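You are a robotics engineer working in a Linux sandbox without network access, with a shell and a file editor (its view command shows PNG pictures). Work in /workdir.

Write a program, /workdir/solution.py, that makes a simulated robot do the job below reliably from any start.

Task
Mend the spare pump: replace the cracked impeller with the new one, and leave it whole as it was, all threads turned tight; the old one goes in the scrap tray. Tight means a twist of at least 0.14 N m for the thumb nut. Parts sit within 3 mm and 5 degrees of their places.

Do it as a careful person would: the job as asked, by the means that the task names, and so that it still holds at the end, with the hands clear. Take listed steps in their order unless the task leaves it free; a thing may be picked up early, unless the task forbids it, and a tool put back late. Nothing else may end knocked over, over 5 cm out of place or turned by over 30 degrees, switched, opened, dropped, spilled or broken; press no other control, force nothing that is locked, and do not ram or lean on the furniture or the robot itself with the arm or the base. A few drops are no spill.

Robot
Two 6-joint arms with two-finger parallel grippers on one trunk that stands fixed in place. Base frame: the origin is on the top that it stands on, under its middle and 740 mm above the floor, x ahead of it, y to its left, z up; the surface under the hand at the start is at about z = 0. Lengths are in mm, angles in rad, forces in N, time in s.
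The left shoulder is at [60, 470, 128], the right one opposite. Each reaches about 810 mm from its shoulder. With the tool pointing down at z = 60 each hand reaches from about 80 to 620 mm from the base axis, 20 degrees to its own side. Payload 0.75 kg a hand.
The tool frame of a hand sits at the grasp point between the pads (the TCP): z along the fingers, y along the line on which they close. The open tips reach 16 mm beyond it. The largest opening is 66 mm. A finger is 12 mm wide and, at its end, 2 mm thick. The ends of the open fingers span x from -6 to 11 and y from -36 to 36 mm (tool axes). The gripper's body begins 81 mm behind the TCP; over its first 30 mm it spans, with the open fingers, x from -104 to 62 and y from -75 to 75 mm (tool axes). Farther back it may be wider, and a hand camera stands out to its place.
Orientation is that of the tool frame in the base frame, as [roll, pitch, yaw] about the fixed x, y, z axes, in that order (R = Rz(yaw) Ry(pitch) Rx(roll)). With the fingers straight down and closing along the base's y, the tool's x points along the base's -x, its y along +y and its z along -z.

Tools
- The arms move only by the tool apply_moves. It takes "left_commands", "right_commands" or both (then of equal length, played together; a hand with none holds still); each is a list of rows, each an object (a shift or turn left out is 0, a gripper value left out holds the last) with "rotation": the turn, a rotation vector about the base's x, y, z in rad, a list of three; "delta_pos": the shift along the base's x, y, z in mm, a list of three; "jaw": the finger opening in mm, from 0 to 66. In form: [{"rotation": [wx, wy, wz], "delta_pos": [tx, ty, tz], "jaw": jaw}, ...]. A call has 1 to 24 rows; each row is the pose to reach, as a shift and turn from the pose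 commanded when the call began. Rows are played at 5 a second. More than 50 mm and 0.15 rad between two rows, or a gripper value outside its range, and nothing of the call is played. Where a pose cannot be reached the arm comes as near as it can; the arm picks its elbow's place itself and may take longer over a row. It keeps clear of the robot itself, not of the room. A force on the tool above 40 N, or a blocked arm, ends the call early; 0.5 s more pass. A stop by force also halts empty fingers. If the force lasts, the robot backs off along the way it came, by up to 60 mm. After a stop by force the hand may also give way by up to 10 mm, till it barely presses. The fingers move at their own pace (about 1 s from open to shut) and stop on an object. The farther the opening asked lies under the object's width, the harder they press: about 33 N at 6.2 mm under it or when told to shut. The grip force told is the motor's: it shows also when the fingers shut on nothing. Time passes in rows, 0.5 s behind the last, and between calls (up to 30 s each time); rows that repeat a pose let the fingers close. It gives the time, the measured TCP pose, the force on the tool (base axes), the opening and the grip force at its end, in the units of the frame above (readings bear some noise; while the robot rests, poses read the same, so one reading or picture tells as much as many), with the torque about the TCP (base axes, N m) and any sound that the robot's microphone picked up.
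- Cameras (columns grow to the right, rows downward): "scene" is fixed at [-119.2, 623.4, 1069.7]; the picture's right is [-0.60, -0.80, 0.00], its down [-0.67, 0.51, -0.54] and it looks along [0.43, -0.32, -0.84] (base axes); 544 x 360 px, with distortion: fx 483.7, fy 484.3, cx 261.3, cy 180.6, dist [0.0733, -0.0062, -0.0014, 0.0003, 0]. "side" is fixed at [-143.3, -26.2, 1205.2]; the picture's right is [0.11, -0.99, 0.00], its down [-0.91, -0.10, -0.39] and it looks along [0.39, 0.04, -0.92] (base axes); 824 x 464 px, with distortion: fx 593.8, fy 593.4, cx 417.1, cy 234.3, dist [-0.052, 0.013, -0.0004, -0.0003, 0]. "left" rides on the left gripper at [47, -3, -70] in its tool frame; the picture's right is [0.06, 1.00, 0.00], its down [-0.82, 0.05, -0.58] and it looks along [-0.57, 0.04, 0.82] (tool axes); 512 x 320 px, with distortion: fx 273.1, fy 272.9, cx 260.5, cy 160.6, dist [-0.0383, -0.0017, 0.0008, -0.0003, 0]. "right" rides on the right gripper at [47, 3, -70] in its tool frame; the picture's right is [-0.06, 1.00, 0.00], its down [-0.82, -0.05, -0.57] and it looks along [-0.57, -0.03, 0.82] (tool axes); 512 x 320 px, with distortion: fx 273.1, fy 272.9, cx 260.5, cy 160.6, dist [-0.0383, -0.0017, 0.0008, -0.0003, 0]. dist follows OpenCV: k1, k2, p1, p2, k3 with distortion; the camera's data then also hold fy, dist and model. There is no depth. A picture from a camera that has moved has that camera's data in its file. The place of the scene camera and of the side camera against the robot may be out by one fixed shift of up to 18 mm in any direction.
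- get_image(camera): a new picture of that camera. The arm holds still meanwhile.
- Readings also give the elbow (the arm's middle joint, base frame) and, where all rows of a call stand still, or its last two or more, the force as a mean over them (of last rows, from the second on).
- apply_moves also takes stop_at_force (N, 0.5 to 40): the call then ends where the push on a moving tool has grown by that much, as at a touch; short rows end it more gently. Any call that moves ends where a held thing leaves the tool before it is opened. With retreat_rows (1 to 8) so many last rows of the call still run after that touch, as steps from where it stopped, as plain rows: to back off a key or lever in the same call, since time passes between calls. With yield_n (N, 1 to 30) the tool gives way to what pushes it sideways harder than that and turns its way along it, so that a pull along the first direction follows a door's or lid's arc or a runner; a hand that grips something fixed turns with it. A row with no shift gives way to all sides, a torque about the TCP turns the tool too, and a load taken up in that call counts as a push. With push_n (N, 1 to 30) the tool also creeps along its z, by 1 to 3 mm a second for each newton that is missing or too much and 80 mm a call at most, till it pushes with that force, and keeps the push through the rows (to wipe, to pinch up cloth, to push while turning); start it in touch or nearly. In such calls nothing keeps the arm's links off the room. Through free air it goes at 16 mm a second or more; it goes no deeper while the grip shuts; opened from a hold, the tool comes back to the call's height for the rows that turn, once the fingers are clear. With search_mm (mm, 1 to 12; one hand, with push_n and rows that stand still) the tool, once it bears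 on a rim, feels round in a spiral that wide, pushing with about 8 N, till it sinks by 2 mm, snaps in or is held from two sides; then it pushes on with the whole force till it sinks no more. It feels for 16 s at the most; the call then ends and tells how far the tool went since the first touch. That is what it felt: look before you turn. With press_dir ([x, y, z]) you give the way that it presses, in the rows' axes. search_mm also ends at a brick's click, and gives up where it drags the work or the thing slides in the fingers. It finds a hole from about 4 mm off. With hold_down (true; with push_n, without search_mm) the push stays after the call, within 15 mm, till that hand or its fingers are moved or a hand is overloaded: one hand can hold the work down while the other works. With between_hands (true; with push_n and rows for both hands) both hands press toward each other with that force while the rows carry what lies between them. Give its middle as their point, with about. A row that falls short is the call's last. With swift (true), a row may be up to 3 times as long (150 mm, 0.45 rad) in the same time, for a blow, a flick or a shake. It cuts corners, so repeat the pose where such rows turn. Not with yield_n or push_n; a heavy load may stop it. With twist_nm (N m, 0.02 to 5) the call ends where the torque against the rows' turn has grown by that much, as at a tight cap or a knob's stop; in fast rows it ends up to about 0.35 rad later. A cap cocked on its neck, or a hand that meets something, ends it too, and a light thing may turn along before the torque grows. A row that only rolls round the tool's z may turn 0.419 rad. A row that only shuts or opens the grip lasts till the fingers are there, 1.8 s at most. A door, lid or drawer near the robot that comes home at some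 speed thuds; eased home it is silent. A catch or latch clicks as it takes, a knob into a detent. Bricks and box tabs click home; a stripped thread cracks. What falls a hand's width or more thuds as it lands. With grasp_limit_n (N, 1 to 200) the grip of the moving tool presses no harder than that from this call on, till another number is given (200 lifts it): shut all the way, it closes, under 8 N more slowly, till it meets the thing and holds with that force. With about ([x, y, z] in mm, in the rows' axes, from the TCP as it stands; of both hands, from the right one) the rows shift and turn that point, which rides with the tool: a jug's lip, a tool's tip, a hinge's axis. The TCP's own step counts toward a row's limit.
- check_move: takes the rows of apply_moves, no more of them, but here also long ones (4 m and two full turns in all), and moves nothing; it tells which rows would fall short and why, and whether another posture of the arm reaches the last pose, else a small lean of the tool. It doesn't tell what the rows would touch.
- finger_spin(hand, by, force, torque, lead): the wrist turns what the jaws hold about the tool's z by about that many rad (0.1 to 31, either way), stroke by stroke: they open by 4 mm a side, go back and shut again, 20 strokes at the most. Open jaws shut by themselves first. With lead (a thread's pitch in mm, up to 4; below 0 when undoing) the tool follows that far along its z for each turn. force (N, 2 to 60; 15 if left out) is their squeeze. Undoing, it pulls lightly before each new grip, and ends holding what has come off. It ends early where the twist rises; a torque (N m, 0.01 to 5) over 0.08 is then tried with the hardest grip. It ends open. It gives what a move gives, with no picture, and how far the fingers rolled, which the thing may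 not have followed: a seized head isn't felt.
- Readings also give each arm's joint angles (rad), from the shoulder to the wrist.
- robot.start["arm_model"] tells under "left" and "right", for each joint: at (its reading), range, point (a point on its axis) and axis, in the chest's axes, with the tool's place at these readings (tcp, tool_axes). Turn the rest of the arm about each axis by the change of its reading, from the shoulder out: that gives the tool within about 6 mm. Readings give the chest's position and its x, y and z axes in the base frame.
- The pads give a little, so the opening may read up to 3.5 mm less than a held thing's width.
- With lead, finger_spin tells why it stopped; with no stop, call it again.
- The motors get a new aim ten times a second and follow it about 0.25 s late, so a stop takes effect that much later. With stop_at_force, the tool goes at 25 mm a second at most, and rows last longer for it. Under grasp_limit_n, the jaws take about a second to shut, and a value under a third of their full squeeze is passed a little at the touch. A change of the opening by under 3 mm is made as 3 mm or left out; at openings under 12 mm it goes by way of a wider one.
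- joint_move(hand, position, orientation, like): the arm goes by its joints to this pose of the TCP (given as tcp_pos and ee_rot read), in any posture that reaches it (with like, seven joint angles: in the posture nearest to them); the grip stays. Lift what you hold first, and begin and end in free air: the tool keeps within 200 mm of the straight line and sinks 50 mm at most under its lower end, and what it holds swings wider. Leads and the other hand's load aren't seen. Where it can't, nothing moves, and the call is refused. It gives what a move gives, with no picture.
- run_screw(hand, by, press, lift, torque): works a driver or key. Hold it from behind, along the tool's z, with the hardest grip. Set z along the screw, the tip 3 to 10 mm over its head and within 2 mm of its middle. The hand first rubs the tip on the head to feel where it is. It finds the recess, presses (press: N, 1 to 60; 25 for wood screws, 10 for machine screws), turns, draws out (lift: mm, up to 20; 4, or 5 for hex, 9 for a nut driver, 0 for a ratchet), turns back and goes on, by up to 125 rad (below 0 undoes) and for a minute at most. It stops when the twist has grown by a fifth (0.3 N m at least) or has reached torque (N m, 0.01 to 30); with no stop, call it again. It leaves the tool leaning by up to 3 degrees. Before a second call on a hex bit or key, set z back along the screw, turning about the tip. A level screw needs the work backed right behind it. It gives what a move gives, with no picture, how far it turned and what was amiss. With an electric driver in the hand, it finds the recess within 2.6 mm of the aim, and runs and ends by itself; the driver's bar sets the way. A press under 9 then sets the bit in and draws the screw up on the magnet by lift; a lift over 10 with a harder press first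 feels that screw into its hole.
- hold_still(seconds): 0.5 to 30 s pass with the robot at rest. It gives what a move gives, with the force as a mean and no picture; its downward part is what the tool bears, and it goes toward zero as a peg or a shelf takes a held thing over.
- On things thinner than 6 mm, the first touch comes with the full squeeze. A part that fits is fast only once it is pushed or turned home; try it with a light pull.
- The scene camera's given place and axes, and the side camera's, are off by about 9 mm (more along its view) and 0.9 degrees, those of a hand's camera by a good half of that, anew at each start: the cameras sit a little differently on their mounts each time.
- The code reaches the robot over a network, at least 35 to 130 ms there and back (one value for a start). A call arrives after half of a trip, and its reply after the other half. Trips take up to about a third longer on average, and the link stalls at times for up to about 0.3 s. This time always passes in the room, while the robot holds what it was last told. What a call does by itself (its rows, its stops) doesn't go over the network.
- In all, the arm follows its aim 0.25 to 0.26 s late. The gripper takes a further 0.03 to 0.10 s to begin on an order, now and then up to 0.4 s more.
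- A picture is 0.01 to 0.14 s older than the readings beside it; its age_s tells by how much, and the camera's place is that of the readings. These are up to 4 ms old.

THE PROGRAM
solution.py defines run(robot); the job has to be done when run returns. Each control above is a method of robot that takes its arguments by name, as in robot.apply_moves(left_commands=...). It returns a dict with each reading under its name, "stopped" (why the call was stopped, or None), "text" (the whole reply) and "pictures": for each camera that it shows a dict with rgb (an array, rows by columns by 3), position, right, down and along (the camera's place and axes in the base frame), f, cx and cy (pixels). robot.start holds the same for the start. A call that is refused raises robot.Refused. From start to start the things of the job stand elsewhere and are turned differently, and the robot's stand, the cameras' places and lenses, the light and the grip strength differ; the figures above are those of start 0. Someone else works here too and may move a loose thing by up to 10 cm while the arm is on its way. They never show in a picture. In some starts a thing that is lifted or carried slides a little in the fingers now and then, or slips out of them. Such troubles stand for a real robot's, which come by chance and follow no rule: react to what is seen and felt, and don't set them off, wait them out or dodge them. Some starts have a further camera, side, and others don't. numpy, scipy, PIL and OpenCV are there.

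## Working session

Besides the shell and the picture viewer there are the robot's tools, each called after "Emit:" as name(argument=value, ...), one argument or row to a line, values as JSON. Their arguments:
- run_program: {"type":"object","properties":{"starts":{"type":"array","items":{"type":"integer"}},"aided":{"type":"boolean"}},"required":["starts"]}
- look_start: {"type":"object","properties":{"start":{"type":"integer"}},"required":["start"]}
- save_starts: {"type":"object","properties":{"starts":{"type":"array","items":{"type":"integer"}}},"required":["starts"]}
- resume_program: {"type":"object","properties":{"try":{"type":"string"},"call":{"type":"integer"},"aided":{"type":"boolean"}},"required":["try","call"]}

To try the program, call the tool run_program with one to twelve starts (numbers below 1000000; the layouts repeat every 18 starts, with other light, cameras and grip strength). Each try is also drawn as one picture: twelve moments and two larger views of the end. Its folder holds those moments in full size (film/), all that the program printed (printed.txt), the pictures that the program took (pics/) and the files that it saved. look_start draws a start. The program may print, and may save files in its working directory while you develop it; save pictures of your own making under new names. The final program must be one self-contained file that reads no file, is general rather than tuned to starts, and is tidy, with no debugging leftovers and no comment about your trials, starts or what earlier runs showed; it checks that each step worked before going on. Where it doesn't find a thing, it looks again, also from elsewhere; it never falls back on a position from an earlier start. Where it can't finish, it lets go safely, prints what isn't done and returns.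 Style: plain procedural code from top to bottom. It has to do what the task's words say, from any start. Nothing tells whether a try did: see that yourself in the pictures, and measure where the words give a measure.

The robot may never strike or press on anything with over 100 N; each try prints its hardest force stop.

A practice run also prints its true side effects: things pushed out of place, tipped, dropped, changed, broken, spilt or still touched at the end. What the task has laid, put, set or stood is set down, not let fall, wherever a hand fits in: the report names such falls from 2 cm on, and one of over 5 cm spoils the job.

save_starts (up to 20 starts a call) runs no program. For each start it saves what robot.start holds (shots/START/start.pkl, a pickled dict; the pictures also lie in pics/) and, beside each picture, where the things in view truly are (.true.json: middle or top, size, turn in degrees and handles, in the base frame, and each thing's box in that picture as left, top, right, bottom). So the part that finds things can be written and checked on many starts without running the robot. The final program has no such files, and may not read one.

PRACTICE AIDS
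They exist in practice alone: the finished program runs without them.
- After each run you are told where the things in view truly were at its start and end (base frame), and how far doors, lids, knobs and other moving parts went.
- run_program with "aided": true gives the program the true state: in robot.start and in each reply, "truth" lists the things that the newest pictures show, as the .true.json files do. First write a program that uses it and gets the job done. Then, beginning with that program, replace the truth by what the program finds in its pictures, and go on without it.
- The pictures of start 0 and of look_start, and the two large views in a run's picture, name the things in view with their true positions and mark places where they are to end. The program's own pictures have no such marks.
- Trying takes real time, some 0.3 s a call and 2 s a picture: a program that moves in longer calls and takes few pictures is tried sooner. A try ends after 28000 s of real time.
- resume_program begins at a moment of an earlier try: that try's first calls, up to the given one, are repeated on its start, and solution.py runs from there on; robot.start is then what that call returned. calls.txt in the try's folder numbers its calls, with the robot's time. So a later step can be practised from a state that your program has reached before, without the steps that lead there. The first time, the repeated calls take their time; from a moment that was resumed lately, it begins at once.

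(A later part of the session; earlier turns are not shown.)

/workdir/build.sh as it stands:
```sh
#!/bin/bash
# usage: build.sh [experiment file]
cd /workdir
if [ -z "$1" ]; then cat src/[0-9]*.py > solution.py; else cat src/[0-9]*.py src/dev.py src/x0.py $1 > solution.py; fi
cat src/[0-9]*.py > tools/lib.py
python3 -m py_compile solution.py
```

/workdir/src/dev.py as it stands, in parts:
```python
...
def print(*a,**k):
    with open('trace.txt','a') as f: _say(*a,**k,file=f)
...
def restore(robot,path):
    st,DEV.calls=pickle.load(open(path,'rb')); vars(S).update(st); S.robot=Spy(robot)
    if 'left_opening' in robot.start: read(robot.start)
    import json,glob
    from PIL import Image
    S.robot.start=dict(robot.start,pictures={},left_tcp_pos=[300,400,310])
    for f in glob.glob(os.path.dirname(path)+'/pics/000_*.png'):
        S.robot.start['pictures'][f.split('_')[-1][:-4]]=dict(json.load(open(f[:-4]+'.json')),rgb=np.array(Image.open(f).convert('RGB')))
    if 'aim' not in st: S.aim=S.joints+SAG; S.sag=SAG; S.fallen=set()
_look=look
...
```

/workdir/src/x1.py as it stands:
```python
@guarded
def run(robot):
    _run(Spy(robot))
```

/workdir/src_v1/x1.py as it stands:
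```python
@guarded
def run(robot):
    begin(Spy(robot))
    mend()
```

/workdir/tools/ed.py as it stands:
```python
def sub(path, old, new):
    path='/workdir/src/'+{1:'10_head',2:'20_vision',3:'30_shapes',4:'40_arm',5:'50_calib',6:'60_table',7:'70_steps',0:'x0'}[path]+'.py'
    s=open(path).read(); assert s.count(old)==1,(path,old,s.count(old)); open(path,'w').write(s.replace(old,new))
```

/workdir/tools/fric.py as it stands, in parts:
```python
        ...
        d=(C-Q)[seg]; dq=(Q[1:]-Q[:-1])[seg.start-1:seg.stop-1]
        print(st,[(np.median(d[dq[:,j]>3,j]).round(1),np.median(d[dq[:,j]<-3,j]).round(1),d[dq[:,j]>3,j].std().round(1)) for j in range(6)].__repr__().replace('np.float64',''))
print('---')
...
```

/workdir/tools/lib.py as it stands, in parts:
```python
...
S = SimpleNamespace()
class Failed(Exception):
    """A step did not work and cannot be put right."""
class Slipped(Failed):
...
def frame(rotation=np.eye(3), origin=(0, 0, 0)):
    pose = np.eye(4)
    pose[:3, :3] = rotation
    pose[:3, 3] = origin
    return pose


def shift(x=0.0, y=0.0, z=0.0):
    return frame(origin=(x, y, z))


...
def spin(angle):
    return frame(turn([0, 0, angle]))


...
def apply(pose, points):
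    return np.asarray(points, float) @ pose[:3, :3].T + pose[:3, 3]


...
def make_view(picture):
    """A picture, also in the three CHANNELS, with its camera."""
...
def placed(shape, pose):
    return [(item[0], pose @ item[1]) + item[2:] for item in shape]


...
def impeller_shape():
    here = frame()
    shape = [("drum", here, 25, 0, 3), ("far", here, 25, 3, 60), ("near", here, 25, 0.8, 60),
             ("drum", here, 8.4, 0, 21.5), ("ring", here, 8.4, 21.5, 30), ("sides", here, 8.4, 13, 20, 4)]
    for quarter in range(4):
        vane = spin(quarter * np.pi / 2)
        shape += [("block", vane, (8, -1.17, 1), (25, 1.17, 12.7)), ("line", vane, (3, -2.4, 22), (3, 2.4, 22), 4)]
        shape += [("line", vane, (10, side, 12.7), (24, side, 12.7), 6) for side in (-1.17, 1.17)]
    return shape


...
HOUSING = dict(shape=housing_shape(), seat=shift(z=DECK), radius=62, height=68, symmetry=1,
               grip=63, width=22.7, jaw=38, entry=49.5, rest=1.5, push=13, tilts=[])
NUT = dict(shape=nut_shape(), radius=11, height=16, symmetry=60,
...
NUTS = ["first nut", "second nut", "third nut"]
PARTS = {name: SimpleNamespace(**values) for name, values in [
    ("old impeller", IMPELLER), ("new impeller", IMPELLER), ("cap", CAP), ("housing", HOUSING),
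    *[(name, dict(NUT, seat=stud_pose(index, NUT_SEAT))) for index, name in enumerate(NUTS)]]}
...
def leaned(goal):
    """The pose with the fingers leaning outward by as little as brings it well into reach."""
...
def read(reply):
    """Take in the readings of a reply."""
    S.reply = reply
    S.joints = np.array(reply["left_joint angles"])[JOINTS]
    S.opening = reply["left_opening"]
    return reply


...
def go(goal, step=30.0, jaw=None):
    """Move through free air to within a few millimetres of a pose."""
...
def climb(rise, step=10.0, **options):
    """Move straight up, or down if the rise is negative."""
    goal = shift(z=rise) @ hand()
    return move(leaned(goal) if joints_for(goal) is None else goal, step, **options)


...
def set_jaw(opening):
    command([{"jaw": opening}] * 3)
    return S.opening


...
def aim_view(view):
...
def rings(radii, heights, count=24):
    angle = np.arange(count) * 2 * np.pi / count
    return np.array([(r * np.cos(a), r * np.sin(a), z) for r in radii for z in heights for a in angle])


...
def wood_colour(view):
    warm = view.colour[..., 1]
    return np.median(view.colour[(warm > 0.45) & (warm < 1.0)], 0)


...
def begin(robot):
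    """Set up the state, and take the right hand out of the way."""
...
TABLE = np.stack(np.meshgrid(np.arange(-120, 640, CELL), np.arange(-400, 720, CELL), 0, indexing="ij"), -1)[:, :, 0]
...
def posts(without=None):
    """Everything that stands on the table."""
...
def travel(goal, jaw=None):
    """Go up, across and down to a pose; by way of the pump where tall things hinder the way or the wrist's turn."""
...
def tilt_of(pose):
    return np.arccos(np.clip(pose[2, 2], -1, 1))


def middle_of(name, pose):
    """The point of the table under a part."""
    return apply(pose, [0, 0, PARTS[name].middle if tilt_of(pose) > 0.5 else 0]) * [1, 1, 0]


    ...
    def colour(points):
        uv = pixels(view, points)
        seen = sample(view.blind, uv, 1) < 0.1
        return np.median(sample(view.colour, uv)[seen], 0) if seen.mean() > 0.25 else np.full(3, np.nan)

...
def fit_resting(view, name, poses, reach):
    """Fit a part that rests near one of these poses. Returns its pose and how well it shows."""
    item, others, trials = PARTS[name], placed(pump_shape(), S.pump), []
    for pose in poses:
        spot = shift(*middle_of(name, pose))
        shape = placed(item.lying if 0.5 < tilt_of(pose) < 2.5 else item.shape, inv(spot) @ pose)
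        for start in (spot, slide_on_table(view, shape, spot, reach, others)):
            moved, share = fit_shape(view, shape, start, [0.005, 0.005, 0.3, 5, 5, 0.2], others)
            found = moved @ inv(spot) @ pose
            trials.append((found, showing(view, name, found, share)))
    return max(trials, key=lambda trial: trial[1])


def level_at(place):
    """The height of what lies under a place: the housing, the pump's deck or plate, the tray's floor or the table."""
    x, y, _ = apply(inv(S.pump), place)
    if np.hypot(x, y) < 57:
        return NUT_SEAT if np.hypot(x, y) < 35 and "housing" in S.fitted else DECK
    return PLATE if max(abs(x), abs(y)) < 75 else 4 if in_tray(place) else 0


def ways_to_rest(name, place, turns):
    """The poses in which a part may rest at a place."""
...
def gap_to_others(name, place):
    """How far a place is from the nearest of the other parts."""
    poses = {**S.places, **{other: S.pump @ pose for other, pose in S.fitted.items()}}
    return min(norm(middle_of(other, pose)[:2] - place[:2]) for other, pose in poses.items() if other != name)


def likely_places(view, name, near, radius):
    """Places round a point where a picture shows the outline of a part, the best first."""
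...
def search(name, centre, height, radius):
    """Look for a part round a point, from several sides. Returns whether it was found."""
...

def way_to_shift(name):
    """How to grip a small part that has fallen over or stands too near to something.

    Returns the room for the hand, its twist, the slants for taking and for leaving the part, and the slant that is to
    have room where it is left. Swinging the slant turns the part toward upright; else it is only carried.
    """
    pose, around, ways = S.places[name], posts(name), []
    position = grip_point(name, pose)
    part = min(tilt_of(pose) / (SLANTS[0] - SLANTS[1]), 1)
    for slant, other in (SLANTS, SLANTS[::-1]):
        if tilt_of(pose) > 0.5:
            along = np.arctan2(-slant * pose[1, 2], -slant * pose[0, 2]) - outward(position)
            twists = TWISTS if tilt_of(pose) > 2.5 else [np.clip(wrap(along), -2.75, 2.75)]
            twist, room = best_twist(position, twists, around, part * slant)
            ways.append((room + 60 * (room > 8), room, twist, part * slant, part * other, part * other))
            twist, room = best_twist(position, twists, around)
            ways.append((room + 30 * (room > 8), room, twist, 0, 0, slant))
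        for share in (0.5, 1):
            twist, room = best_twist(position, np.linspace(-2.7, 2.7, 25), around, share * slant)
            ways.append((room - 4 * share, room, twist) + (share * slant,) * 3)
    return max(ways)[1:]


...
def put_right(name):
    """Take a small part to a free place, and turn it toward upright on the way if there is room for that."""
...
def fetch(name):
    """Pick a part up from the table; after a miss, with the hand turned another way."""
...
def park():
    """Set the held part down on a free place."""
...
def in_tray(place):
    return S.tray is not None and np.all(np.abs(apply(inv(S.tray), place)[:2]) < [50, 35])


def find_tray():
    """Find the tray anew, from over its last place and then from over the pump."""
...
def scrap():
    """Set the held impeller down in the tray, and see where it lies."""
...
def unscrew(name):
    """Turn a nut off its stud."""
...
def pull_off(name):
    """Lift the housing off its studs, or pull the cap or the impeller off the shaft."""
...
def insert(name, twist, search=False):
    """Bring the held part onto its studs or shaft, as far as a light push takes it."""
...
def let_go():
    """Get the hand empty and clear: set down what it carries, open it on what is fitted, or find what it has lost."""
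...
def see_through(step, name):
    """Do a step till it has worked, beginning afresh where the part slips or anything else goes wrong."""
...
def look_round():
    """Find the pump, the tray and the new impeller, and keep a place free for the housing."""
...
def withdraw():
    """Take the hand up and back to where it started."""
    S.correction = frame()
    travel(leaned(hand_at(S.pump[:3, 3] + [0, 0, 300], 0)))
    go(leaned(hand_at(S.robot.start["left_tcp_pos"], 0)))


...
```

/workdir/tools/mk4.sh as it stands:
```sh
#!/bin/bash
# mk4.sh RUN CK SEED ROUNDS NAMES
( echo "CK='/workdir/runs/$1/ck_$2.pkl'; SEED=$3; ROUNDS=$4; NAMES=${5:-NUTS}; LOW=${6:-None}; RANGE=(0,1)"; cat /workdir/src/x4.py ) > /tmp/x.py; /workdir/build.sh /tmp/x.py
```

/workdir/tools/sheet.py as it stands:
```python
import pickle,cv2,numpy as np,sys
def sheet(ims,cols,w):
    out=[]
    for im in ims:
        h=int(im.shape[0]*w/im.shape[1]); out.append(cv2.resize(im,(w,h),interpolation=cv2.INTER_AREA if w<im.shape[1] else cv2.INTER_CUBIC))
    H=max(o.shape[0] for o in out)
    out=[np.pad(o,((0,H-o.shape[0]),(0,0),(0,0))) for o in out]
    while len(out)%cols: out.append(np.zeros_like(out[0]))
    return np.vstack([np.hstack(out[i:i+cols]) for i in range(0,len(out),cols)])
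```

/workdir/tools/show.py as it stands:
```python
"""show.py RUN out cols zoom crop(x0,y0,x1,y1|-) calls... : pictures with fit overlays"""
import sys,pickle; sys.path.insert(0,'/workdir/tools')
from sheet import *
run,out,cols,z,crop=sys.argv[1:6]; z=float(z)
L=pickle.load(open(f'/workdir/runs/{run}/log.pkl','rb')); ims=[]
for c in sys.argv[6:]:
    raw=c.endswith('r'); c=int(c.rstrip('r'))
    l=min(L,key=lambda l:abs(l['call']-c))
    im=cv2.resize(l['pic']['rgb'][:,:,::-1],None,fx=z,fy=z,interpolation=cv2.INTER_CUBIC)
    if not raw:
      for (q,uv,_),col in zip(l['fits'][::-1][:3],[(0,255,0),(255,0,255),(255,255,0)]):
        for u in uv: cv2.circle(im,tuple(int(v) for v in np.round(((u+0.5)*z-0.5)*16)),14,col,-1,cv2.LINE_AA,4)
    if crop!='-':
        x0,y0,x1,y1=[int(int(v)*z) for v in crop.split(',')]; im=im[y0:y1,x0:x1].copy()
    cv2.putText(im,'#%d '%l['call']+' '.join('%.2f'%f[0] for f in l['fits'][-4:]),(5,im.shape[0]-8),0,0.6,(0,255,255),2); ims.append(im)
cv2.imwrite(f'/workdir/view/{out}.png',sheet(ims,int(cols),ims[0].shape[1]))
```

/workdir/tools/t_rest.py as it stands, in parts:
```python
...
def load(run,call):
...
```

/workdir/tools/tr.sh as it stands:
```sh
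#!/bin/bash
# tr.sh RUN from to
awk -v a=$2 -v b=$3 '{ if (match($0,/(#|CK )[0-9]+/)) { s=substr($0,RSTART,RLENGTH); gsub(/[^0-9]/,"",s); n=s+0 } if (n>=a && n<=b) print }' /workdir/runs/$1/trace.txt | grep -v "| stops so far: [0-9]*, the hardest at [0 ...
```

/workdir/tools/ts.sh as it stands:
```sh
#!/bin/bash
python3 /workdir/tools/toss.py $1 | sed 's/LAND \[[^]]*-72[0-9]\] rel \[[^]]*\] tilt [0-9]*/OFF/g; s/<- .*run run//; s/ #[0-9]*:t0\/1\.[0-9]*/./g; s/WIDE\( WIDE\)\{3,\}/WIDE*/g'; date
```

```bash
cd /workdir/tools && python3 - <<'EOF'
from ed import sub
sub(3,'''def impeller_shape():
    here = frame()
    shape = [("drum", here, 25, 0, 3), ("far", here, 25, 3, 60), ("near", here, 25, 0.8, 60),
             ("drum", here, 8.4, 0, 21.5), ("ring", here, 8.4, 21.5, 30), ("sides", here, 8.4, 13, 20, 4)]
''','''def impeller_shape():
    here = frame()
    shape = [("drum", here, 25, 0, 3), ("top", here, 25, 3, 60), ("bottom", here, 25, 0.8, 60),
             ("drum", here, 8.4, 0, 21.5), ("ring", here, 8.4, 21.5, 30), ("sides", here, 8.4, 13, 20, 4)]
''')
sub(3,'''# a light push leaves it, and the push that takes it home. The small parts may come to lie at one of their tilts
# (angle, height of the point that is meant for the pads).
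''','''# a light push leaves it, and the push that takes it home. A part that has fallen may lie at one of its tilts
# (angle, height of its middle over the table); it is then gripped across that middle, with the pads at a set height.
''')
sub(3,'''rest=17.5, push=35, tilts=[])''','''rest=17.5, push=35,
                lying=impeller_shape(), middle=1.5, pads=20.5, tilts=[(2.39, 20.8), (np.pi, 20.5)])''')
sub(3,'''middle=6, bored=False,''','''middle=6, pads=10.3, bored=False,''')
sub(3,'''middle=11, bored=True,''','''middle=11, pads=10.3, bored=True,''')
sub(3,'''NUTS = ["first nut", "second nut", "third nut"]
''','''NUTS = ["first nut", "second nut", "third nut"]
SMALL = ["cap", *NUTS]
''')
sub(7,'''    set_jaw(PARTS[name].jaw)

''','''    set_jaw(np.clip(S.width + 8, PARTS[name].jaw, 66.0))

''')
sub(5,'''    S.seats, S.places, S.tray, S.idle = {name: item.seat for name, item in PARTS.items()}, {}, None, []
''','''    S.seats = {name: item.seat for name, item in PARTS.items()}
    S.places, S.tray, S.idle, S.width = {}, None, [], 0
''')
sub(7,'''        blue = colour(apply(pose, rings([18], [3])))[1] < -0.05
        return share * (blue == (name == "new impeller"))
''','''        bright, warm, green = colour(apply(pose, rings([18], [1.5])))
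        brown = bright < wood_colour(view)[0] - 0.12 and warm > 0.2 and green > -0.12
        return share * (warm < -0.05 if name == "new impeller" else brown)
''')
sub(7,'''@ shift(z=-item.middle)
''','''@ shift(z=-item.middle) @ spin(np.pi / 4)
''')
sub(7,'''[70, 25] if item.tilts else''','''[70, 25] if name in SMALL else''')
sub(7,'''    if PARTS[name].tilts and any(search(''','''    if name in SMALL and any(search(''')
sub(7,'''        if PARTS[name].tilts and (tilt_of(pose) > 0.5 or room < 4):''','''        if tilt_of(pose) > 0.5 or (name in SMALL and room < 4):''')
sub(7,'''    """How to grip a small part that has fallen over''','''    """How to grip a part that has fallen over''')
sub(7,'''    pose, around, ways = S.places[name], posts(name), []
''','''    pose, around, ways = S.places[name], posts(name) + [0, 0, max(PARTS[name].radius - 11, 0), 0], []
''')
sub(7,'''for the pads to take a small part, however it rests."""''','''for the pads to take a part across its middle."""''')
sub(7,'''level_at(place) + 20.3]''','''level_at(place) + PARTS[name].pads + 10]''')
sub(7,'''    """Take a small part to a free place, and turn it toward upright on the way if there is room for that."""
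    pose = S.places[name]
''','''    """Take a part to a free place, and turn it toward upright on the way if there is room for that."""
    item, pose = PARTS[name], S.places[name]
''')
sub(7,'''@ shift(z=-35), PARTS[name].jaw + 5)''','''@ shift(z=-35), min(2 * item.radius + 16, 66))''')
sub(7,'''shift(z=20.3 - spot[2, 3]) @ spot''','''shift(z=item.pads + 10 - item.grip) @ spot''')
sub(7,'''def scrap():
    """Set the held impeller down in the tray, and see where it lies."""
    name = S.held
    find_tray()
    toward''','''def scrap(name):
    """Take the old impeller off the shaft, or up from where it fell, and set it down in the tray.

    Returns whether it lies there.
    """
    find_tray()
    pull_off(name) if name in S.fitted else fetch(name)
    S.correction = frame()
    toward''')
sub(7,'''    travel(leaned(shift(z=45) @ goal))
    go(leaned(shift(z=18) @ goal), 10)
''','''    travel(leaned(shift(z=40) @ goal))
''')
sub(7,'''    if share > 0.5:
        S.places[name] = pose
    find_tray()
''','''    if share > 0.5:
        S.places[name] = pose
    find_tray()
    return in_tray(S.places[name][:3, 3])
''')
sub(7,'''    """Take a part off the pump and set it down. Returns whether it is where it belongs."""
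    if name in S.fitted:
        unscrew(name) if name in NUTS else pull_off(name)
        scrap() if name == "old impeller" else park()
    elif name == "old impeller" and not in_tray(S.places[name][:3, 3]):
        fetch(name)
        scrap()
    return name != "old impeller" or in_tray(S.places[name][:3, 3])
''','''    """Take a part off the pump and set it down. Returns whether it is off."""
    if name in S.fitted:
        unscrew(name) if name in NUTS else pull_off(name)
        park()
    return name not in S.fitted
''')
sub(7,'''    steps = [(take_off, name, f"take the {name} off") for name in (*NUTS, "housing", "cap")]
    steps += [(take_off, "old impeller", "put the old impeller in the scrap tray")]
    steps += [(push_on, name, f"put the {name} on") for name in ("new impeller", "cap", "housing")]
    steps += [(screw_on, name, f"turn the {name} tight") for name in NUTS]
    try:
        begin(robot)
        look_round()
        while steps:
            see_through(*steps[0][:2])
            steps.pop(0)
        print("Done: the new impeller is in, the pump is closed and tight, and the old impeller is in the tray.")
        withdraw()
    except (Failed, robot.Refused) as trouble:
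        print(f"Stopped: {trouble}. Not done: {'; '.join(text for _, _, text in steps) or 'withdraw the hand'}.")
        try:
            let_go()
            climb(40, stop_at_force=20)
        except (Failed, robot.Refused) as trouble:
            print(f"The hand could not get clear: {trouble}.")
''','''    steps = [(take_off, name, f"take the {name} off") for name in (*NUTS, "housing", "cap")]
    steps += [(scrap, "old impeller", "set the old impeller down in the scrap tray")]
    steps += [(push_on, name, f"put the {name} on") for name in ("new impeller", "cap", "housing")]
    steps += [(screw_on, name, f"turn the {name} tight") for name in NUTS]
    undone = [text for _, _, text in steps]
    try:
        begin(robot)
        look_round()
        for step, name, text in steps:
            try:
                see_through(step, name)
                undone.remove(text)
            except Failed as trouble:
                # The work can go on without a lost nut or the old impeller, but not without the other parts.
                if name in S.fitted or name not in (*NUTS, "old impeller"):
                    raise
                print(f"Could not {text}: {trouble}.")
                let_go()
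        withdraw()
    except (Failed, robot.Refused) as trouble:
        print(f"Stopped: {trouble}.")
        try:
            let_go()
            climb(40, stop_at_force=20)
        except (Failed, robot.Refused) as trouble:
            print(f"The hand could not get clear: {trouble}.")
    print(f"Not done: {'; '.join(undone)}." if undone else
          "Done: the new impeller is in, the pump is closed and tight, and the old impeller is in the tray.")
''')
EOF
cd .. && sed -i 's/in (.unscrew.,.park.,.pull_off.,.scrap./&/' src/x0.py && python3 - <<'EOF'
p='/workdir/src/dev.py'
s=open(p).read()
s=s.replace("    if 'aim' not in st:","    if 'open' not in st: S.open=np.ones(TABLE.shape[:2],bool)\n    if 'aim' not in st:")
open(p,'w').write(s)
EOF
tools/mk4.sh 060_start42 347 1 8 "['new impeller']"; grep -n "" runs/060_start42/calls.txt | sed -n '1,3p'; cat tools/toss.py; python3 - <<'EOF'
import re
L=open('/workdir/runs/060_start42/calls.txt').read().split('\n')
print(L[344:350]); print(len(L))
EOF
```

```text
1:1 4.5 s apply_moves
2:2 6.1 s apply_moves
3:3 6.3 s get_image
import re,sys
out=''
for l in open('/workdir/runs/%s/trace.txt'%sys.argv[1]):
    m=re.search(r'#(\d+) fit_resting (.*?) share (\S+) .* tilt (\d+) yaw (\S+)',l)
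    if m: out+=' #%s:t%s%s/%s'%(m.group(1),m.group(4),'y%.0f'%float(m.group(5)) if 20<int(m.group(4))<160 else '',m.group(3))
    elif l.startswith('TOSS'): out+='\n'+re.sub(r'\.\d*','',re.sub(r' +',' ',re.sub('from.*rel','rel',l.strip())))
    elif l.startswith('LAND'): out+=' '+re.sub(r'\.\d*','',re.sub(r' +',' ',l.strip()))
    elif 'way_to_shift' in l: out+=' SHIFT'+re.sub(r' +',',',l[l.index('['):].strip())
    elif 'yellow' in l: out+=' Y'+re.sub(r'\.0| ','',l[l.index('['):].strip())
    elif l.startswith('GOT'): out+=' GOT'
    elif 'likely' in l: out+=' WIDE'
    elif re.search(r'(grasp\(\)|lower_to\(.*?\)) 0.0',l): out+=' MISS'
    elif 'FAILED' in l or 'passed its limit' in l or 'Error' in l: out+=' '+l.strip()[:120]
print(out)
['345 581.9 s apply_moves', '346 582.7 s apply_moves', '347 582.8 s get_image', '348 587.1 s apply_moves', '349 588.4 s apply_moves', '350 588.5 s get_image']
898
```

Emit:
resume_program(
  try="060_start42",
  call=347,
  aided=true,
)

```text
start 42: the program ran to its end; ended at 637 s after 40 calls; force stops 0; side effects: none; picture: runs/061_start42/film.png
truly, at the start (base frame, mm): new impeller middle [318.0, 285.0, 11.0], turned -131.0 degrees; pump housing middle [195.0, 100.0, 117.0], turned -90.0 degrees; thumb nut middle [248.0, 100.0, 132.0], turned -90.0 degrees; thumb nut middle [180.0, 144.0, 132.0], turned -90.0 degrees; thumb nut middle [180.0, 56.0, 132.0], turned -90.0 degrees; scrap top [185.0, -120.0, 4.0], turned -90.0 degrees; leaflet middle [508.0, 426.0, 133.0], turned -87.0 degrees
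truly, at the end (base frame, mm): new impeller middle [243.0, 171.0, 29.0], turned -170.0 degrees; pump housing middle [389.0, 98.0, 34.0], turned -69.0 degrees; shaft cap middle [320.0, 196.0, 6.0], turned -117.0 degrees; thumb nut middle [201.0, 231.0, 8.0], turned 162.0 degrees; thumb nut middle [68.0, 126.0, 8.0], turned 60.0 degrees; thumb nut middle [129.0, 237.0, 8.0], turned -165.0 degrees; cracked impeller middle [179.0, -100.0, 15.0], turned -90.0 degrees; scrap top [185.0, -120.0, 4.0], turned -90.0 degrees; scrap tray middle [185.0, -120.0, 14.0], turned -90.0 degrees; leaflet middle [508.0, 426.0, 133.0], turned -87.0 degrees
```

```bash
cd /workdir && tools/ts.sh 061_start42; tail -12 runs/061_start42/trace.txt | cut -c1-220; python3 tools/show.py 061_start42 out 3 1.2 - 372 376 380 384 388
```

```text
 #350:t0/0.96 #356:t0/0.97 GOT
TOSS 0 new impeller rel [ 44 71 173 ] LAND [243 171 29] rel [40 67 29] tilt 0 #378:t137y98/1.00 #384:t0/0.97 #384 FAILED there is no room to grip the new impeller  fetch
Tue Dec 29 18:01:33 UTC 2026
GOT new impeller
   #368 apply_moves | heard: thud
TOSS 0 new impeller from [247.43 175.38 173.7 ] rel [ 44.6   71.72 173.7 ]
LAND [243. 171.  29.] rel [40. 67. 29.] tilt 0
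CK 371 == find_again new impeller new impeller
SLIP new impeller at [248.99 175.31 174.51] rel [46.16 71.63]
   #378 fit_resting new impeller share 1.00 [235.16 169.85  38.89] moved [-12.92  -5.93   0.  ] tilt 137 yaw 98.4
   #381 t630 roll(1.87,)  hand [ 29.28  66.03 186.96] lean [ 0.22 -0.34] yaw-86.8 F [0.6, 0.0, -2.4] Tz 0.0 jaw 66.1 lead [ 1.2 -1.4  7. ]
   #384 fit_resting new impeller share 0.97 [246.62 175.25  17.  ] moved [10.55  5.87  0.  ] tilt 0 yaw 11.2
   #384 FAILED there is no room to grip the new impeller <- _run_module_as_main _run_code <module> run run fetch
drop new impeller there is no room to grip the new impeller
CK 384 == let_go 
```

View /workdir/view/out.png

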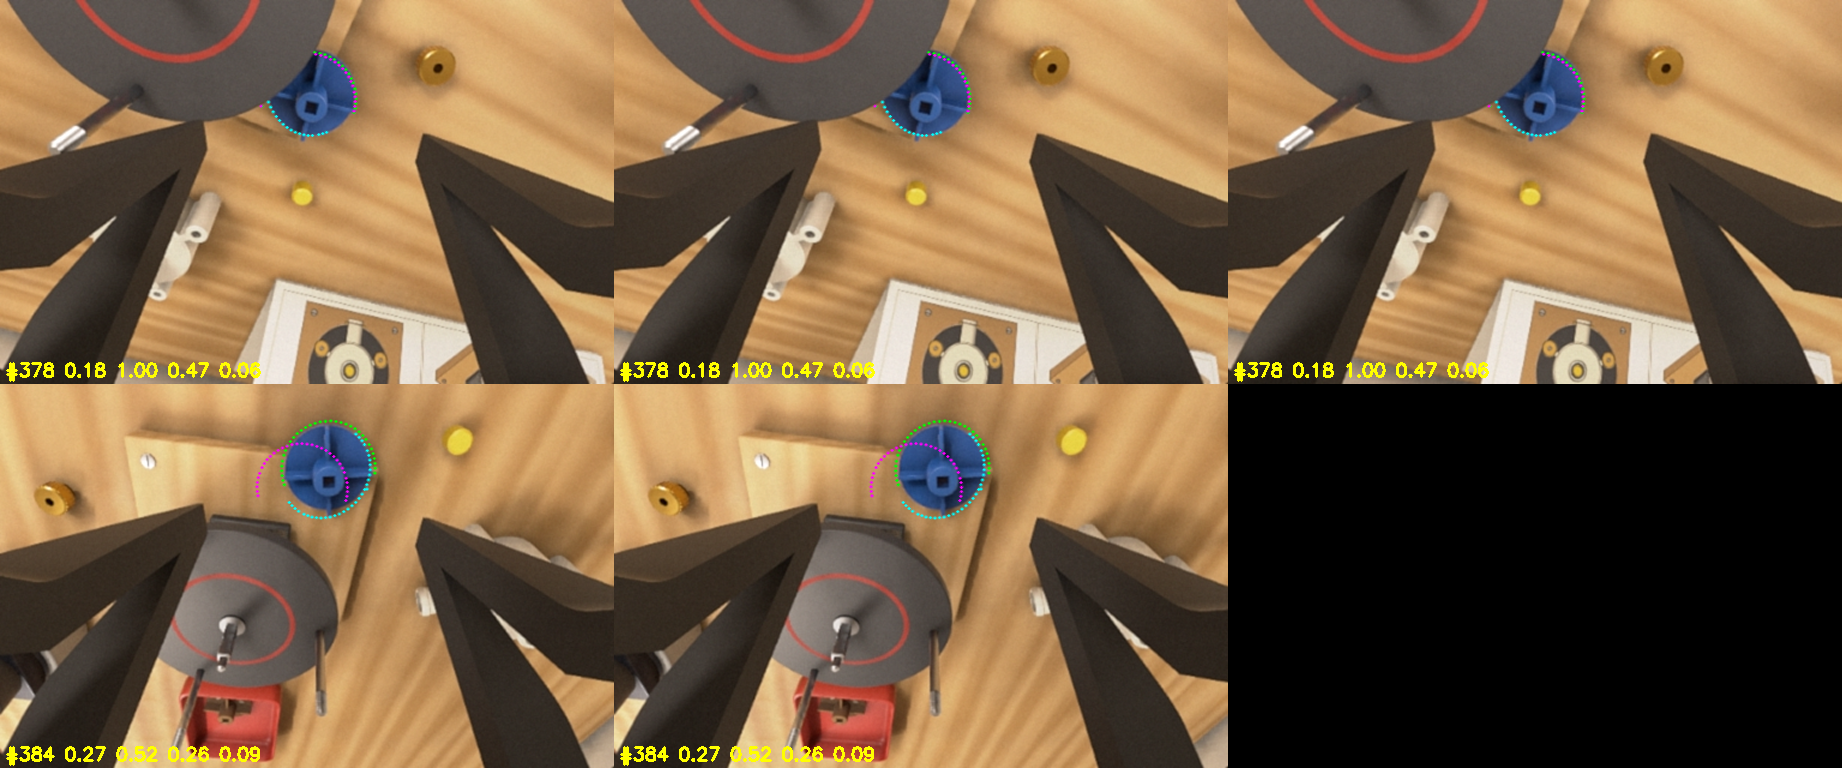

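```bash
cd /workdir/tools && python3 - <<'EOF'
from ed import sub
sub(3,'''def impeller_shape():
    here = frame()
    shape = [("drum", here, 25, 0, 3), ("top", here, 25, 3, 60), ("bottom", here, 25, 0.8, 60),
''','''def impeller_shape(lying=False):
    here = frame()
    shape = [("drum", here, 25, 0, 3), ("top", here, 25, 3, 60), ("bottom", here, 25, 0 if lying else 0.8, 60),
''')
sub(3,'''("line", vane, (3, -2.4, 22), (3, 2.4, 22), 4)]
''','''("line", vane, (3, -2.4, 22), (3, 2.4, 22), 4)]
        shape += [("line", vane, (3, -2.4, 0), (3, 2.4, 0), 4)] * lying
''')
sub(3,'''lying=impeller_shape(), middle''','''lying=impeller_shape(True), middle''')
sub(3,'''push=13, tilts=[])''','''push=13, pads=53, tilts=[])''')
sub(7,'''placed(item.lying if 0.5 < tilt_of(pose) < 2.5 else item.shape,''','''placed(item.lying if 0.5 < tilt_of(pose) < (2.5 if name in SMALL else 4) else item.shape,''')
sub(7,'''        return share * (warm < -0.05 if name == "new impeller" else brown)
''','''        # Face down it shows little but its rim, which an upright one has too.
        return (share - 0.2 * (tilt_of(pose) > 0.5)) * (warm < -0.05 if name == "new impeller" else brown)
''')
sub(7,'''def way_to_shift(name):''','''def opening_for(name, pose):
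    """The opening with which to come for a part that has fallen."""
    return min(2 * PARTS[name].radius + 14, 66) if tilt_of(pose) > 0.5 else PARTS[name].jaw + 5


def way_to_shift(name):''')
sub(7,'''    pose, around, ways = S.places[name], posts(name) + [0, 0, max(PARTS[name].radius - 11, 0), 0], []
''','''    pose, ways = S.places[name], []
    around = posts(name) + [0, 0, max(opening_for(name, pose) - 36, 0) / 2, 0]
''')
sub(7,'''min(2 * item.radius + 16, 66))''','''opening_for(name, pose))''')
sub(7,'''        if tilt_of(pose) > 0.5 or (name in SMALL and room < 4):
            put_right(name)
            continue
        if room < -12:
            raise Failed(f"there is no room to grip the {name}")
''','''        if tilt_of(pose) > 0.5 or room < (4 if name in SMALL else -12):
            put_right(name)
            continue
''')
EOF
cd .. && tools/mk4.sh 060_start42 347 1 10 "['new impeller']"
```

```text
(no output)
```

Emit:
resume_program(
  try="060_start42",
  call=347,
  aided=true,
)

```text
start 42: the program ran to its end; ended at 784 s after 53 calls; force stops 0; side effects: none; picture: runs/062_start42/film.png
truly, at the start (base frame, mm): new impeller middle [318.0, 285.0, 11.0], turned -131.0 degrees; pump housing middle [195.0, 100.0, 117.0], turned -90.0 degrees; thumb nut middle [248.0, 100.0, 132.0], turned -90.0 degrees; thumb nut middle [180.0, 144.0, 132.0], turned -90.0 degrees; thumb nut middle [180.0, 56.0, 132.0], turned -90.0 degrees; scrap top [185.0, -120.0, 4.0], turned -90.0 degrees; leaflet middle [508.0, 426.0, 133.0], turned -87.0 degrees
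truly, at the end (base frame, mm): new impeller middle [247.0, 315.0, 14.0], turned 175.0 degrees; pump housing middle [389.0, 98.0, 34.0], turned -69.0 degrees; shaft cap middle [320.0, 196.0, 6.0], turned -117.0 degrees; thumb nut middle [201.0, 231.0, 8.0], turned 162.0 degrees; thumb nut middle [68.0, 126.0, 8.0], turned 60.0 degrees; thumb nut middle [129.0, 237.0, 8.0], turned -165.0 degrees; cracked impeller middle [179.0, -100.0, 15.0], turned -90.0 degrees; scrap top [185.0, -120.0, 4.0], turned -90.0 degrees; scrap tray middle [185.0, -120.0, 14.0], turned -90.0 degrees
```

```bash
cd /workdir && tools/ts.sh 062_start42
```

```text
 #350:t0/0.94 #356:t0/0.98 GOT
TOSS 0 new impeller rel [ 42 70 173] LAND [247 315 14] rel [ 46 211 14] tilt 138 #377:t0/0.00 WIDE* #397 FAILED the new impeller was not found  find_again locate
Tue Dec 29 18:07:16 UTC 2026
```

```bash
cd /workdir && grep likely runs/062_start42/trace.txt; python3 tools/show.py 062_start42 out 4 1 - 377r 380r 383r 387r 390r 393r 397r
```

```text
   likely new impeller []
   likely new impeller []
   likely new impeller []
   likely new impeller []
   likely new impeller []
   likely new impeller []
```

View /workdir/view/out.png

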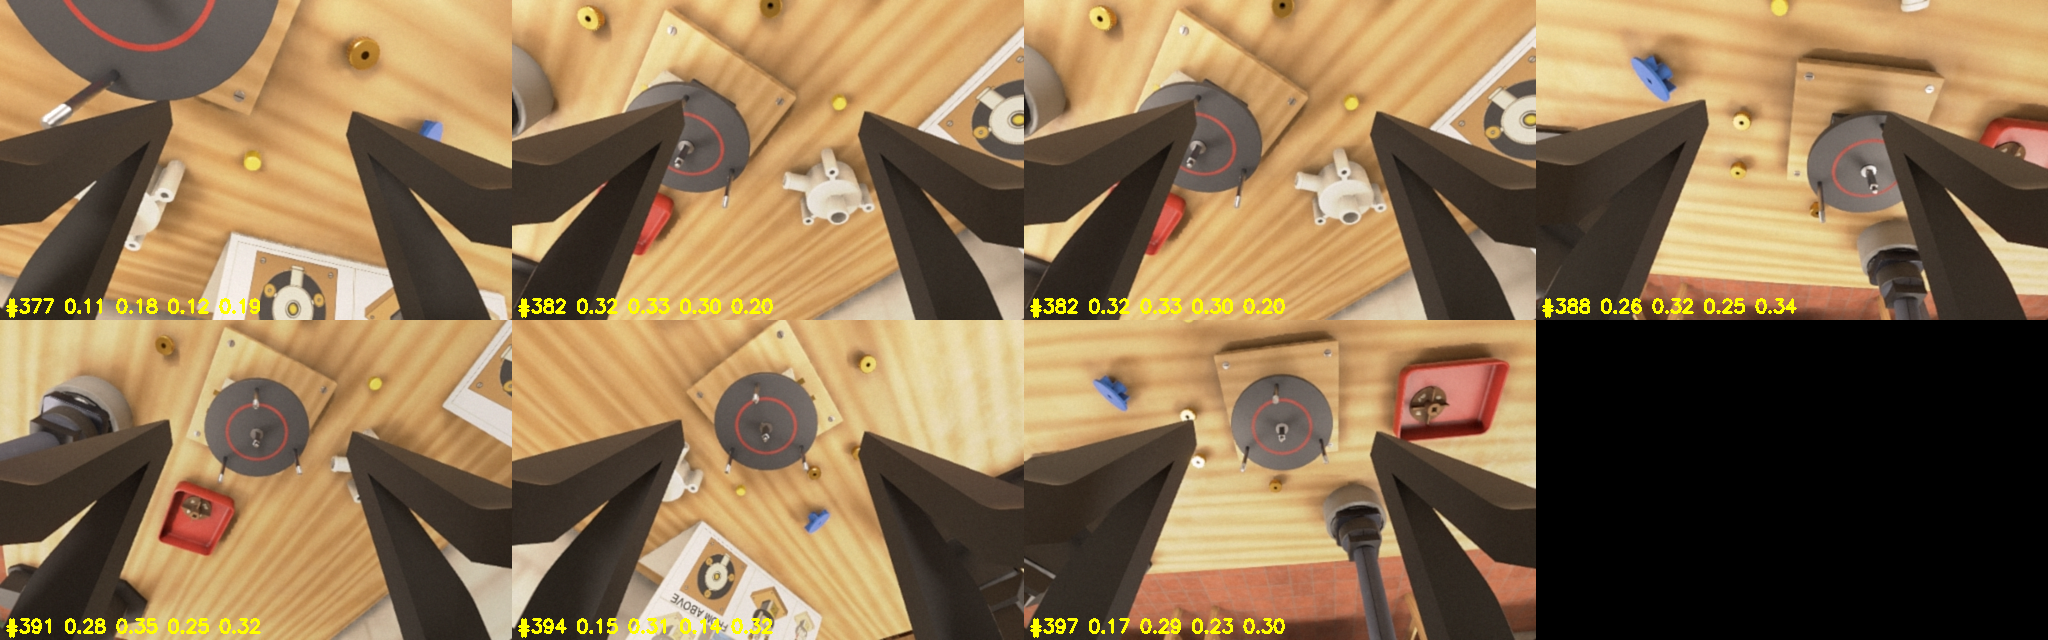

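```bash
cd /workdir/tools && python3 - <<'EOF'
from ed import sub
sub(7,'''        return (share - 0.2 * (tilt_of(pose) > 0.5)) * (warm''','''        return share * (0.8 if tilt_of(pose) > 0.5 else 1) * (warm''')
sub(7,'''    places = []
    for share, place in sorted(found, key=lambda entry: -entry[0]):
        if share > 0.45 and min(''','''    places, least = [], 0.15 if "impeller" in name else 0.45
    for share, place in sorted(found, key=lambda entry: -entry[0]):
        if share > least and min(''')
EOF
cd .. && ./build.sh src/x1.py && cat > tools/lk.py <<'EOF'
"""lk.py RUN name tx ty calls: wide search offline"""
import sys,pickle,glob,time; sys.path.insert(0,'/workdir/tools')
from lib import *
import lib
np.set_printoptions(precision=2,suppress=True,linewidth=200)
run,name=sys.argv[1:3]; T=np.array([float(sys.argv[3]),float(sys.argv[4]),0])
d='/workdir/runs/'+run; L=pickle.load(open(d+'/log.pkl','rb'))
vars(S).update(pickle.load(open(glob.glob(d+'/ck_*.pkl')[0],'rb'))[0])
if not hasattr(S,'open'): S.open=np.ones(TABLE.shape[:2],bool)
for c in sys.argv[5:]:
    l=min(L,key=lambda l:abs(l['call']-int(c))); vars(S).update(l['state'])
    v=make_view(l['pic']); v.joints,v.opening,v.held=S.joints,S.opening,[]; aim_view(v)
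    t=time.time(); P=likely_places(v,name,S.pump[:3,3],420)
    p,q=fit_resting(v,name,ways_to_rest(name,T,24),20)
    print(c,[tuple(x[:2].round()) for x in P[:5]],'%.0fs'%(time.time()-t),'at truth %.2f'%q,middle_of(name,p)[:2],np.degrees(tilt_of(p)).round())
EOF
export OMP_NUM_THREADS=1; python3 tools/lk.py 062_start42 "new impeller" 247 315 388 394 397 | sed 's/np.float64//g' & python3 tools/lk.py 060_start38 "old impeller" 106 -263 320 329 340 | sed 's/np.float64//g'; wait
```

```text
320 [((97.0), (-259.0)), ((110.0), (-243.0)), ((107.0), (-273.0)), ((228.0), (-181.0)), ((234.0), (-131.0))] 22s at truth 0.49 [ 102.9 -256.5] 0.0
329 [((94.0), (-262.0)), ((113.0), (-247.0)), ((12.0), (12.0)), ((58.0), (0.0)), ((107.0), (-283.0))] 21s at truth 0.62 [  90.37 -271.53] 137.0
340 [((141.0), (419.0)), ((339.0), (78.0)), ((251.0), (215.0)), ((195.0), (183.0)), ((261.0), (66.0))] 39s at truth 0.00 [ 106. -263.] 0.0
388 [((245.0), (326.0)), ((256.0), (313.0)), ((236.0), (303.0))] 37s at truth 0.76 [247.46 323.47] 137.0
394 [((244.0), (314.0)), ((244.0), (341.0)), ((261.0), (335.0))] 41s at truth 0.65 [244.31 324.33] 137.0
397 [((246.0), (326.0)), ((257.0), (313.0))] 40s at truth 0.63 [247.02 322.24] 137.0
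```

```bash
cd /workdir/tools && python3 - <<'EOF'
from ed import sub
sub(7,'''        if share > least and min([gap_to_others(name, place), *[norm(place - other) for other in places]]) > 15:
''','''        new = all(norm(place - other) > PARTS[name].radius + 5 for other in places)
        if share > least and new and gap_to_others(name, place) > 15:
''')
EOF
cd .. && tools/mk4.sh 060_start42 347 1 10 "['new impeller']"
```

```text
(no output)
```

Emit:
resume_program(
  try="060_start42",
  call=347,
  aided=true,
)

```text
start 42: the program ran to its end; ended at 1496 s after 532 calls; force stops 0; side effects: none; picture: runs/063_start42/film.png
truly, at the start (base frame, mm): new impeller middle [318.0, 285.0, 11.0], turned -131.0 degrees; pump housing middle [195.0, 100.0, 117.0], turned -90.0 degrees; thumb nut middle [248.0, 100.0, 132.0], turned -90.0 degrees; thumb nut middle [180.0, 144.0, 132.0], turned -90.0 degrees; thumb nut middle [180.0, 56.0, 132.0], turned -90.0 degrees; scrap top [185.0, -120.0, 4.0], turned -90.0 degrees; leaflet middle [508.0, 426.0, 133.0], turned -87.0 degrees
truly, at the end (base frame, mm): new impeller middle [277.0, 300.0, 14.0], turned -79.0 degrees; pump housing middle [389.0, 98.0, 34.0], turned -69.0 degrees; shaft cap middle [320.0, 196.0, 6.0], turned -117.0 degrees; thumb nut middle [201.0, 231.0, 8.0], turned 162.0 degrees; thumb nut middle [68.0, 127.0, 8.0], turned 61.0 degrees; thumb nut middle [129.0, 237.0, 8.0], turned -165.0 degrees; cracked impeller middle [179.0, -100.0, 15.0], turned -90.0 degrees; scrap top [185.0, -120.0, 4.0], turned -90.0 degrees; leaflet middle [508.0, 426.0, 133.0], turned -87.0 degrees
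```

```bash
cd /workdir && tools/ts.sh 063_start42
```

```text
 #350:t0/0.97 #356:t0/0.98 GOT
TOSS 0 new impeller rel [ 43 71 173 ] LAND [289 265 14] rel [ 87 161 14] tilt 138 #374:t0/0.00 WIDE #382:t137y-12/0.75 #384:t137y-13/0.75 SHIFT[25.,1.42,0.,0.,0.78] #389:t138y-12/0.76 #409:t137y-68/0.75 SHIFT[25.,1.37,0.78,-0.63,-0.63] #413:t138y-68/0.54 #438:t0/0.97 #444:t0/0.96 GOT
TOSS 1 new impeller rel [-116 96 171] LAND [ 87 191 11] rel [-116 89 11] tilt 0 #463:t0/0.99 #465:t0/0.98 #471:t0/0.89 GOT
TOSS 2 new impeller rel [-33 32 168] LAND [ 46 186 14] rel [-157 84 14] tilt 138 #488:t0/0.00 WIDE WIDE #497:t137y8/0.75 #499:t137y8/0.75 SHIFT[21.7,-0.46,0.,0.,-0.63] #505:t137y8/0.78 #525:t137y-17/0.80 SHIFT[25.,-0.87,-0.63,0.78,0.78] #529:t137y-17/0.66 #551:t0/0.94. GOT
TOSS 3 new impeller rel [-117 89 167] LAND [ 82 195 11] rel [-121 93 11] tilt 0 #576:t0/0.98 #578:t0/0.99 #583:t0/0.95 GOT
TOSS 4 new impeller rel [-115 100 78] LAND [ 65 264 11] rel [-137 162 11] tilt 180 #602:t0/0.00 WIDE #610:t180/0.80 #612:t180/0.80 SHIFT[19.92,-0.45,-0.63,0.78,0.78] #616:t180/0.80 #636:t0/0.00 WIDE #644:t137y-70/0.74 SHIFT[11.42,-0.9,-0.32,-0.32,-0.32] #649:t138y-69/0.76 #669:t137y-100/0.77 SHIFT[25.,0.81,0.,0.,0.78] #674:t138y-99/0.76 #697:t137y-67/0.76 SHIFT[25.,1.39,0.78,-0.63,-0.63] #699:t138y-67/0.51 #720:t0/0.97 #726:t0/0.97 GOT
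TOSS 5 new impeller rel [-130 98 173] LAND [ 72 199 11] rel [-131 97 11] tilt 0 #745:t0/0.99 #747:t0/0.99 #753:t0/0.97 GOT
TOSS 6 new impeller rel [ 1 -2 155] LAND [199 101 116] rel [ -5 -2 116] tilt 9 GOT
TOSS 7 new impeller rel [ -2 2 152 ] LAND [280 294 14] rel [ 78 190 14] tilt 152 #795:t0/0.00 WIDE* #813:t137y-146/0.22 WIDE #821:t137y-77/0.61 #823:t137y-79/0.64 SHIFT[25.,0.21,0.,0.,0.78] #829:t137y-78/0.14 #842:t0/0.00 WIDE #848:t137y-170/0.75 #850:t137y-169/0.72 SHIFT[17.75,-2.03,0.39,0.39,0.39] #855:t138y-169/0.78 #871:t0/0.00 WIDE #879:t137y102/0.80
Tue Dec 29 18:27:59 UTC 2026
```

```bash
cd /workdir && tools/tr.sh 063_start42 820 900 170 | grep -v roll | tail -42; python3 tools/show.py 063_start42 out 4 1.4 100,0,412,220 823 829 829r 850 855 855r 871r 879
```

```text
 #821 fit_resting new impeller share 0.61 [285.21 300.26 21.97] moved [-0.38 -0.26 0. ] tilt 137 yaw -76.6
 #823 fit_resting new impeller share 0.64 [284.92 300.64 21.94] moved [-0.28 0.42 0. ] tilt 137 yaw -79.0
CK 823 == put_right new impeller 
 #823 way_to_shift [25. 0.21 0. 0. 0.78]
 #829 fit_resting new impeller share 0.14 [283.21 302.44 21.93] moved [-1.71 1.78 0. ] tilt 137 yaw -78.1
 #831 t1421 line_up(10, 1.0) hand [ 82.27 197.4 55.27] lean [ 0.07 -0. ] yaw-24.9 F [-0.6, -0.9, 2.0] Tz -0.03 jaw 66.1 lead [ 3.2 -0.2 -1.3]
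drop new impeller the new impeller slipped out of the fingers
CK 837 == let_go new impeller
CK 837 == find_again new impeller new impeller
SLIP new impeller at [280.53 302.97 51.55] rel [ 78.94 198.98]
 #842 fit_resting new impeller share 0.00 [280.53 302.97 0. ] moved [0. 0. 0.] tilt 0 yaw 0.0
 likely new impeller [array([256. , 246.21])]
 #848 fit_resting new impeller share 0.75 [254.55 247.09 21.89] moved [-1.01 1.8 0. ] tilt 137 yaw -169.5
 #850 fit_resting new impeller share 0.72 [254.28 247.35 21.88] moved [-0.27 0.27 0. ] tilt 137 yaw -169.3
CK 850 == put_right new impeller 
 #850 way_to_shift [17.75 -2.03 0.39 0.39 0.39]
 #855 fit_resting new impeller share 0.78 [254.76 246.19 21.96] moved [ 0.48 -1.17 0. ] tilt 138 yaw -169.2
 #858 t1464 line_up(10, 1.0) hand [ 62.97 146.47 53.3 ] lean [-21.1 -5.64] yaw-165.0 F [0.4, -1.2, 1.8] Tz 0.0 jaw 66.1 lead [ 3.4 -0.1 -1.8]
drop new impeller the new impeller slipped out of the fingers
CK 864 == let_go new impeller
CK 864 == find_again new impeller new impeller
SLIP new impeller at [267.16 258.06 47.12] rel [ 65.13 154.21]
 #871 fit_resting new impeller share 0.00 [264.93 262.32 0. ] moved [-2.23 4.26 0. ] tilt 0 yaw -6.8
 likely new impeller [array([273.44, 308.34])]
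 #879 fit_resting new impeller share 0.80 [271.41 308.23 21.93] moved [-1.1 -0.53 0. ] tilt 137 yaw 101.5
```

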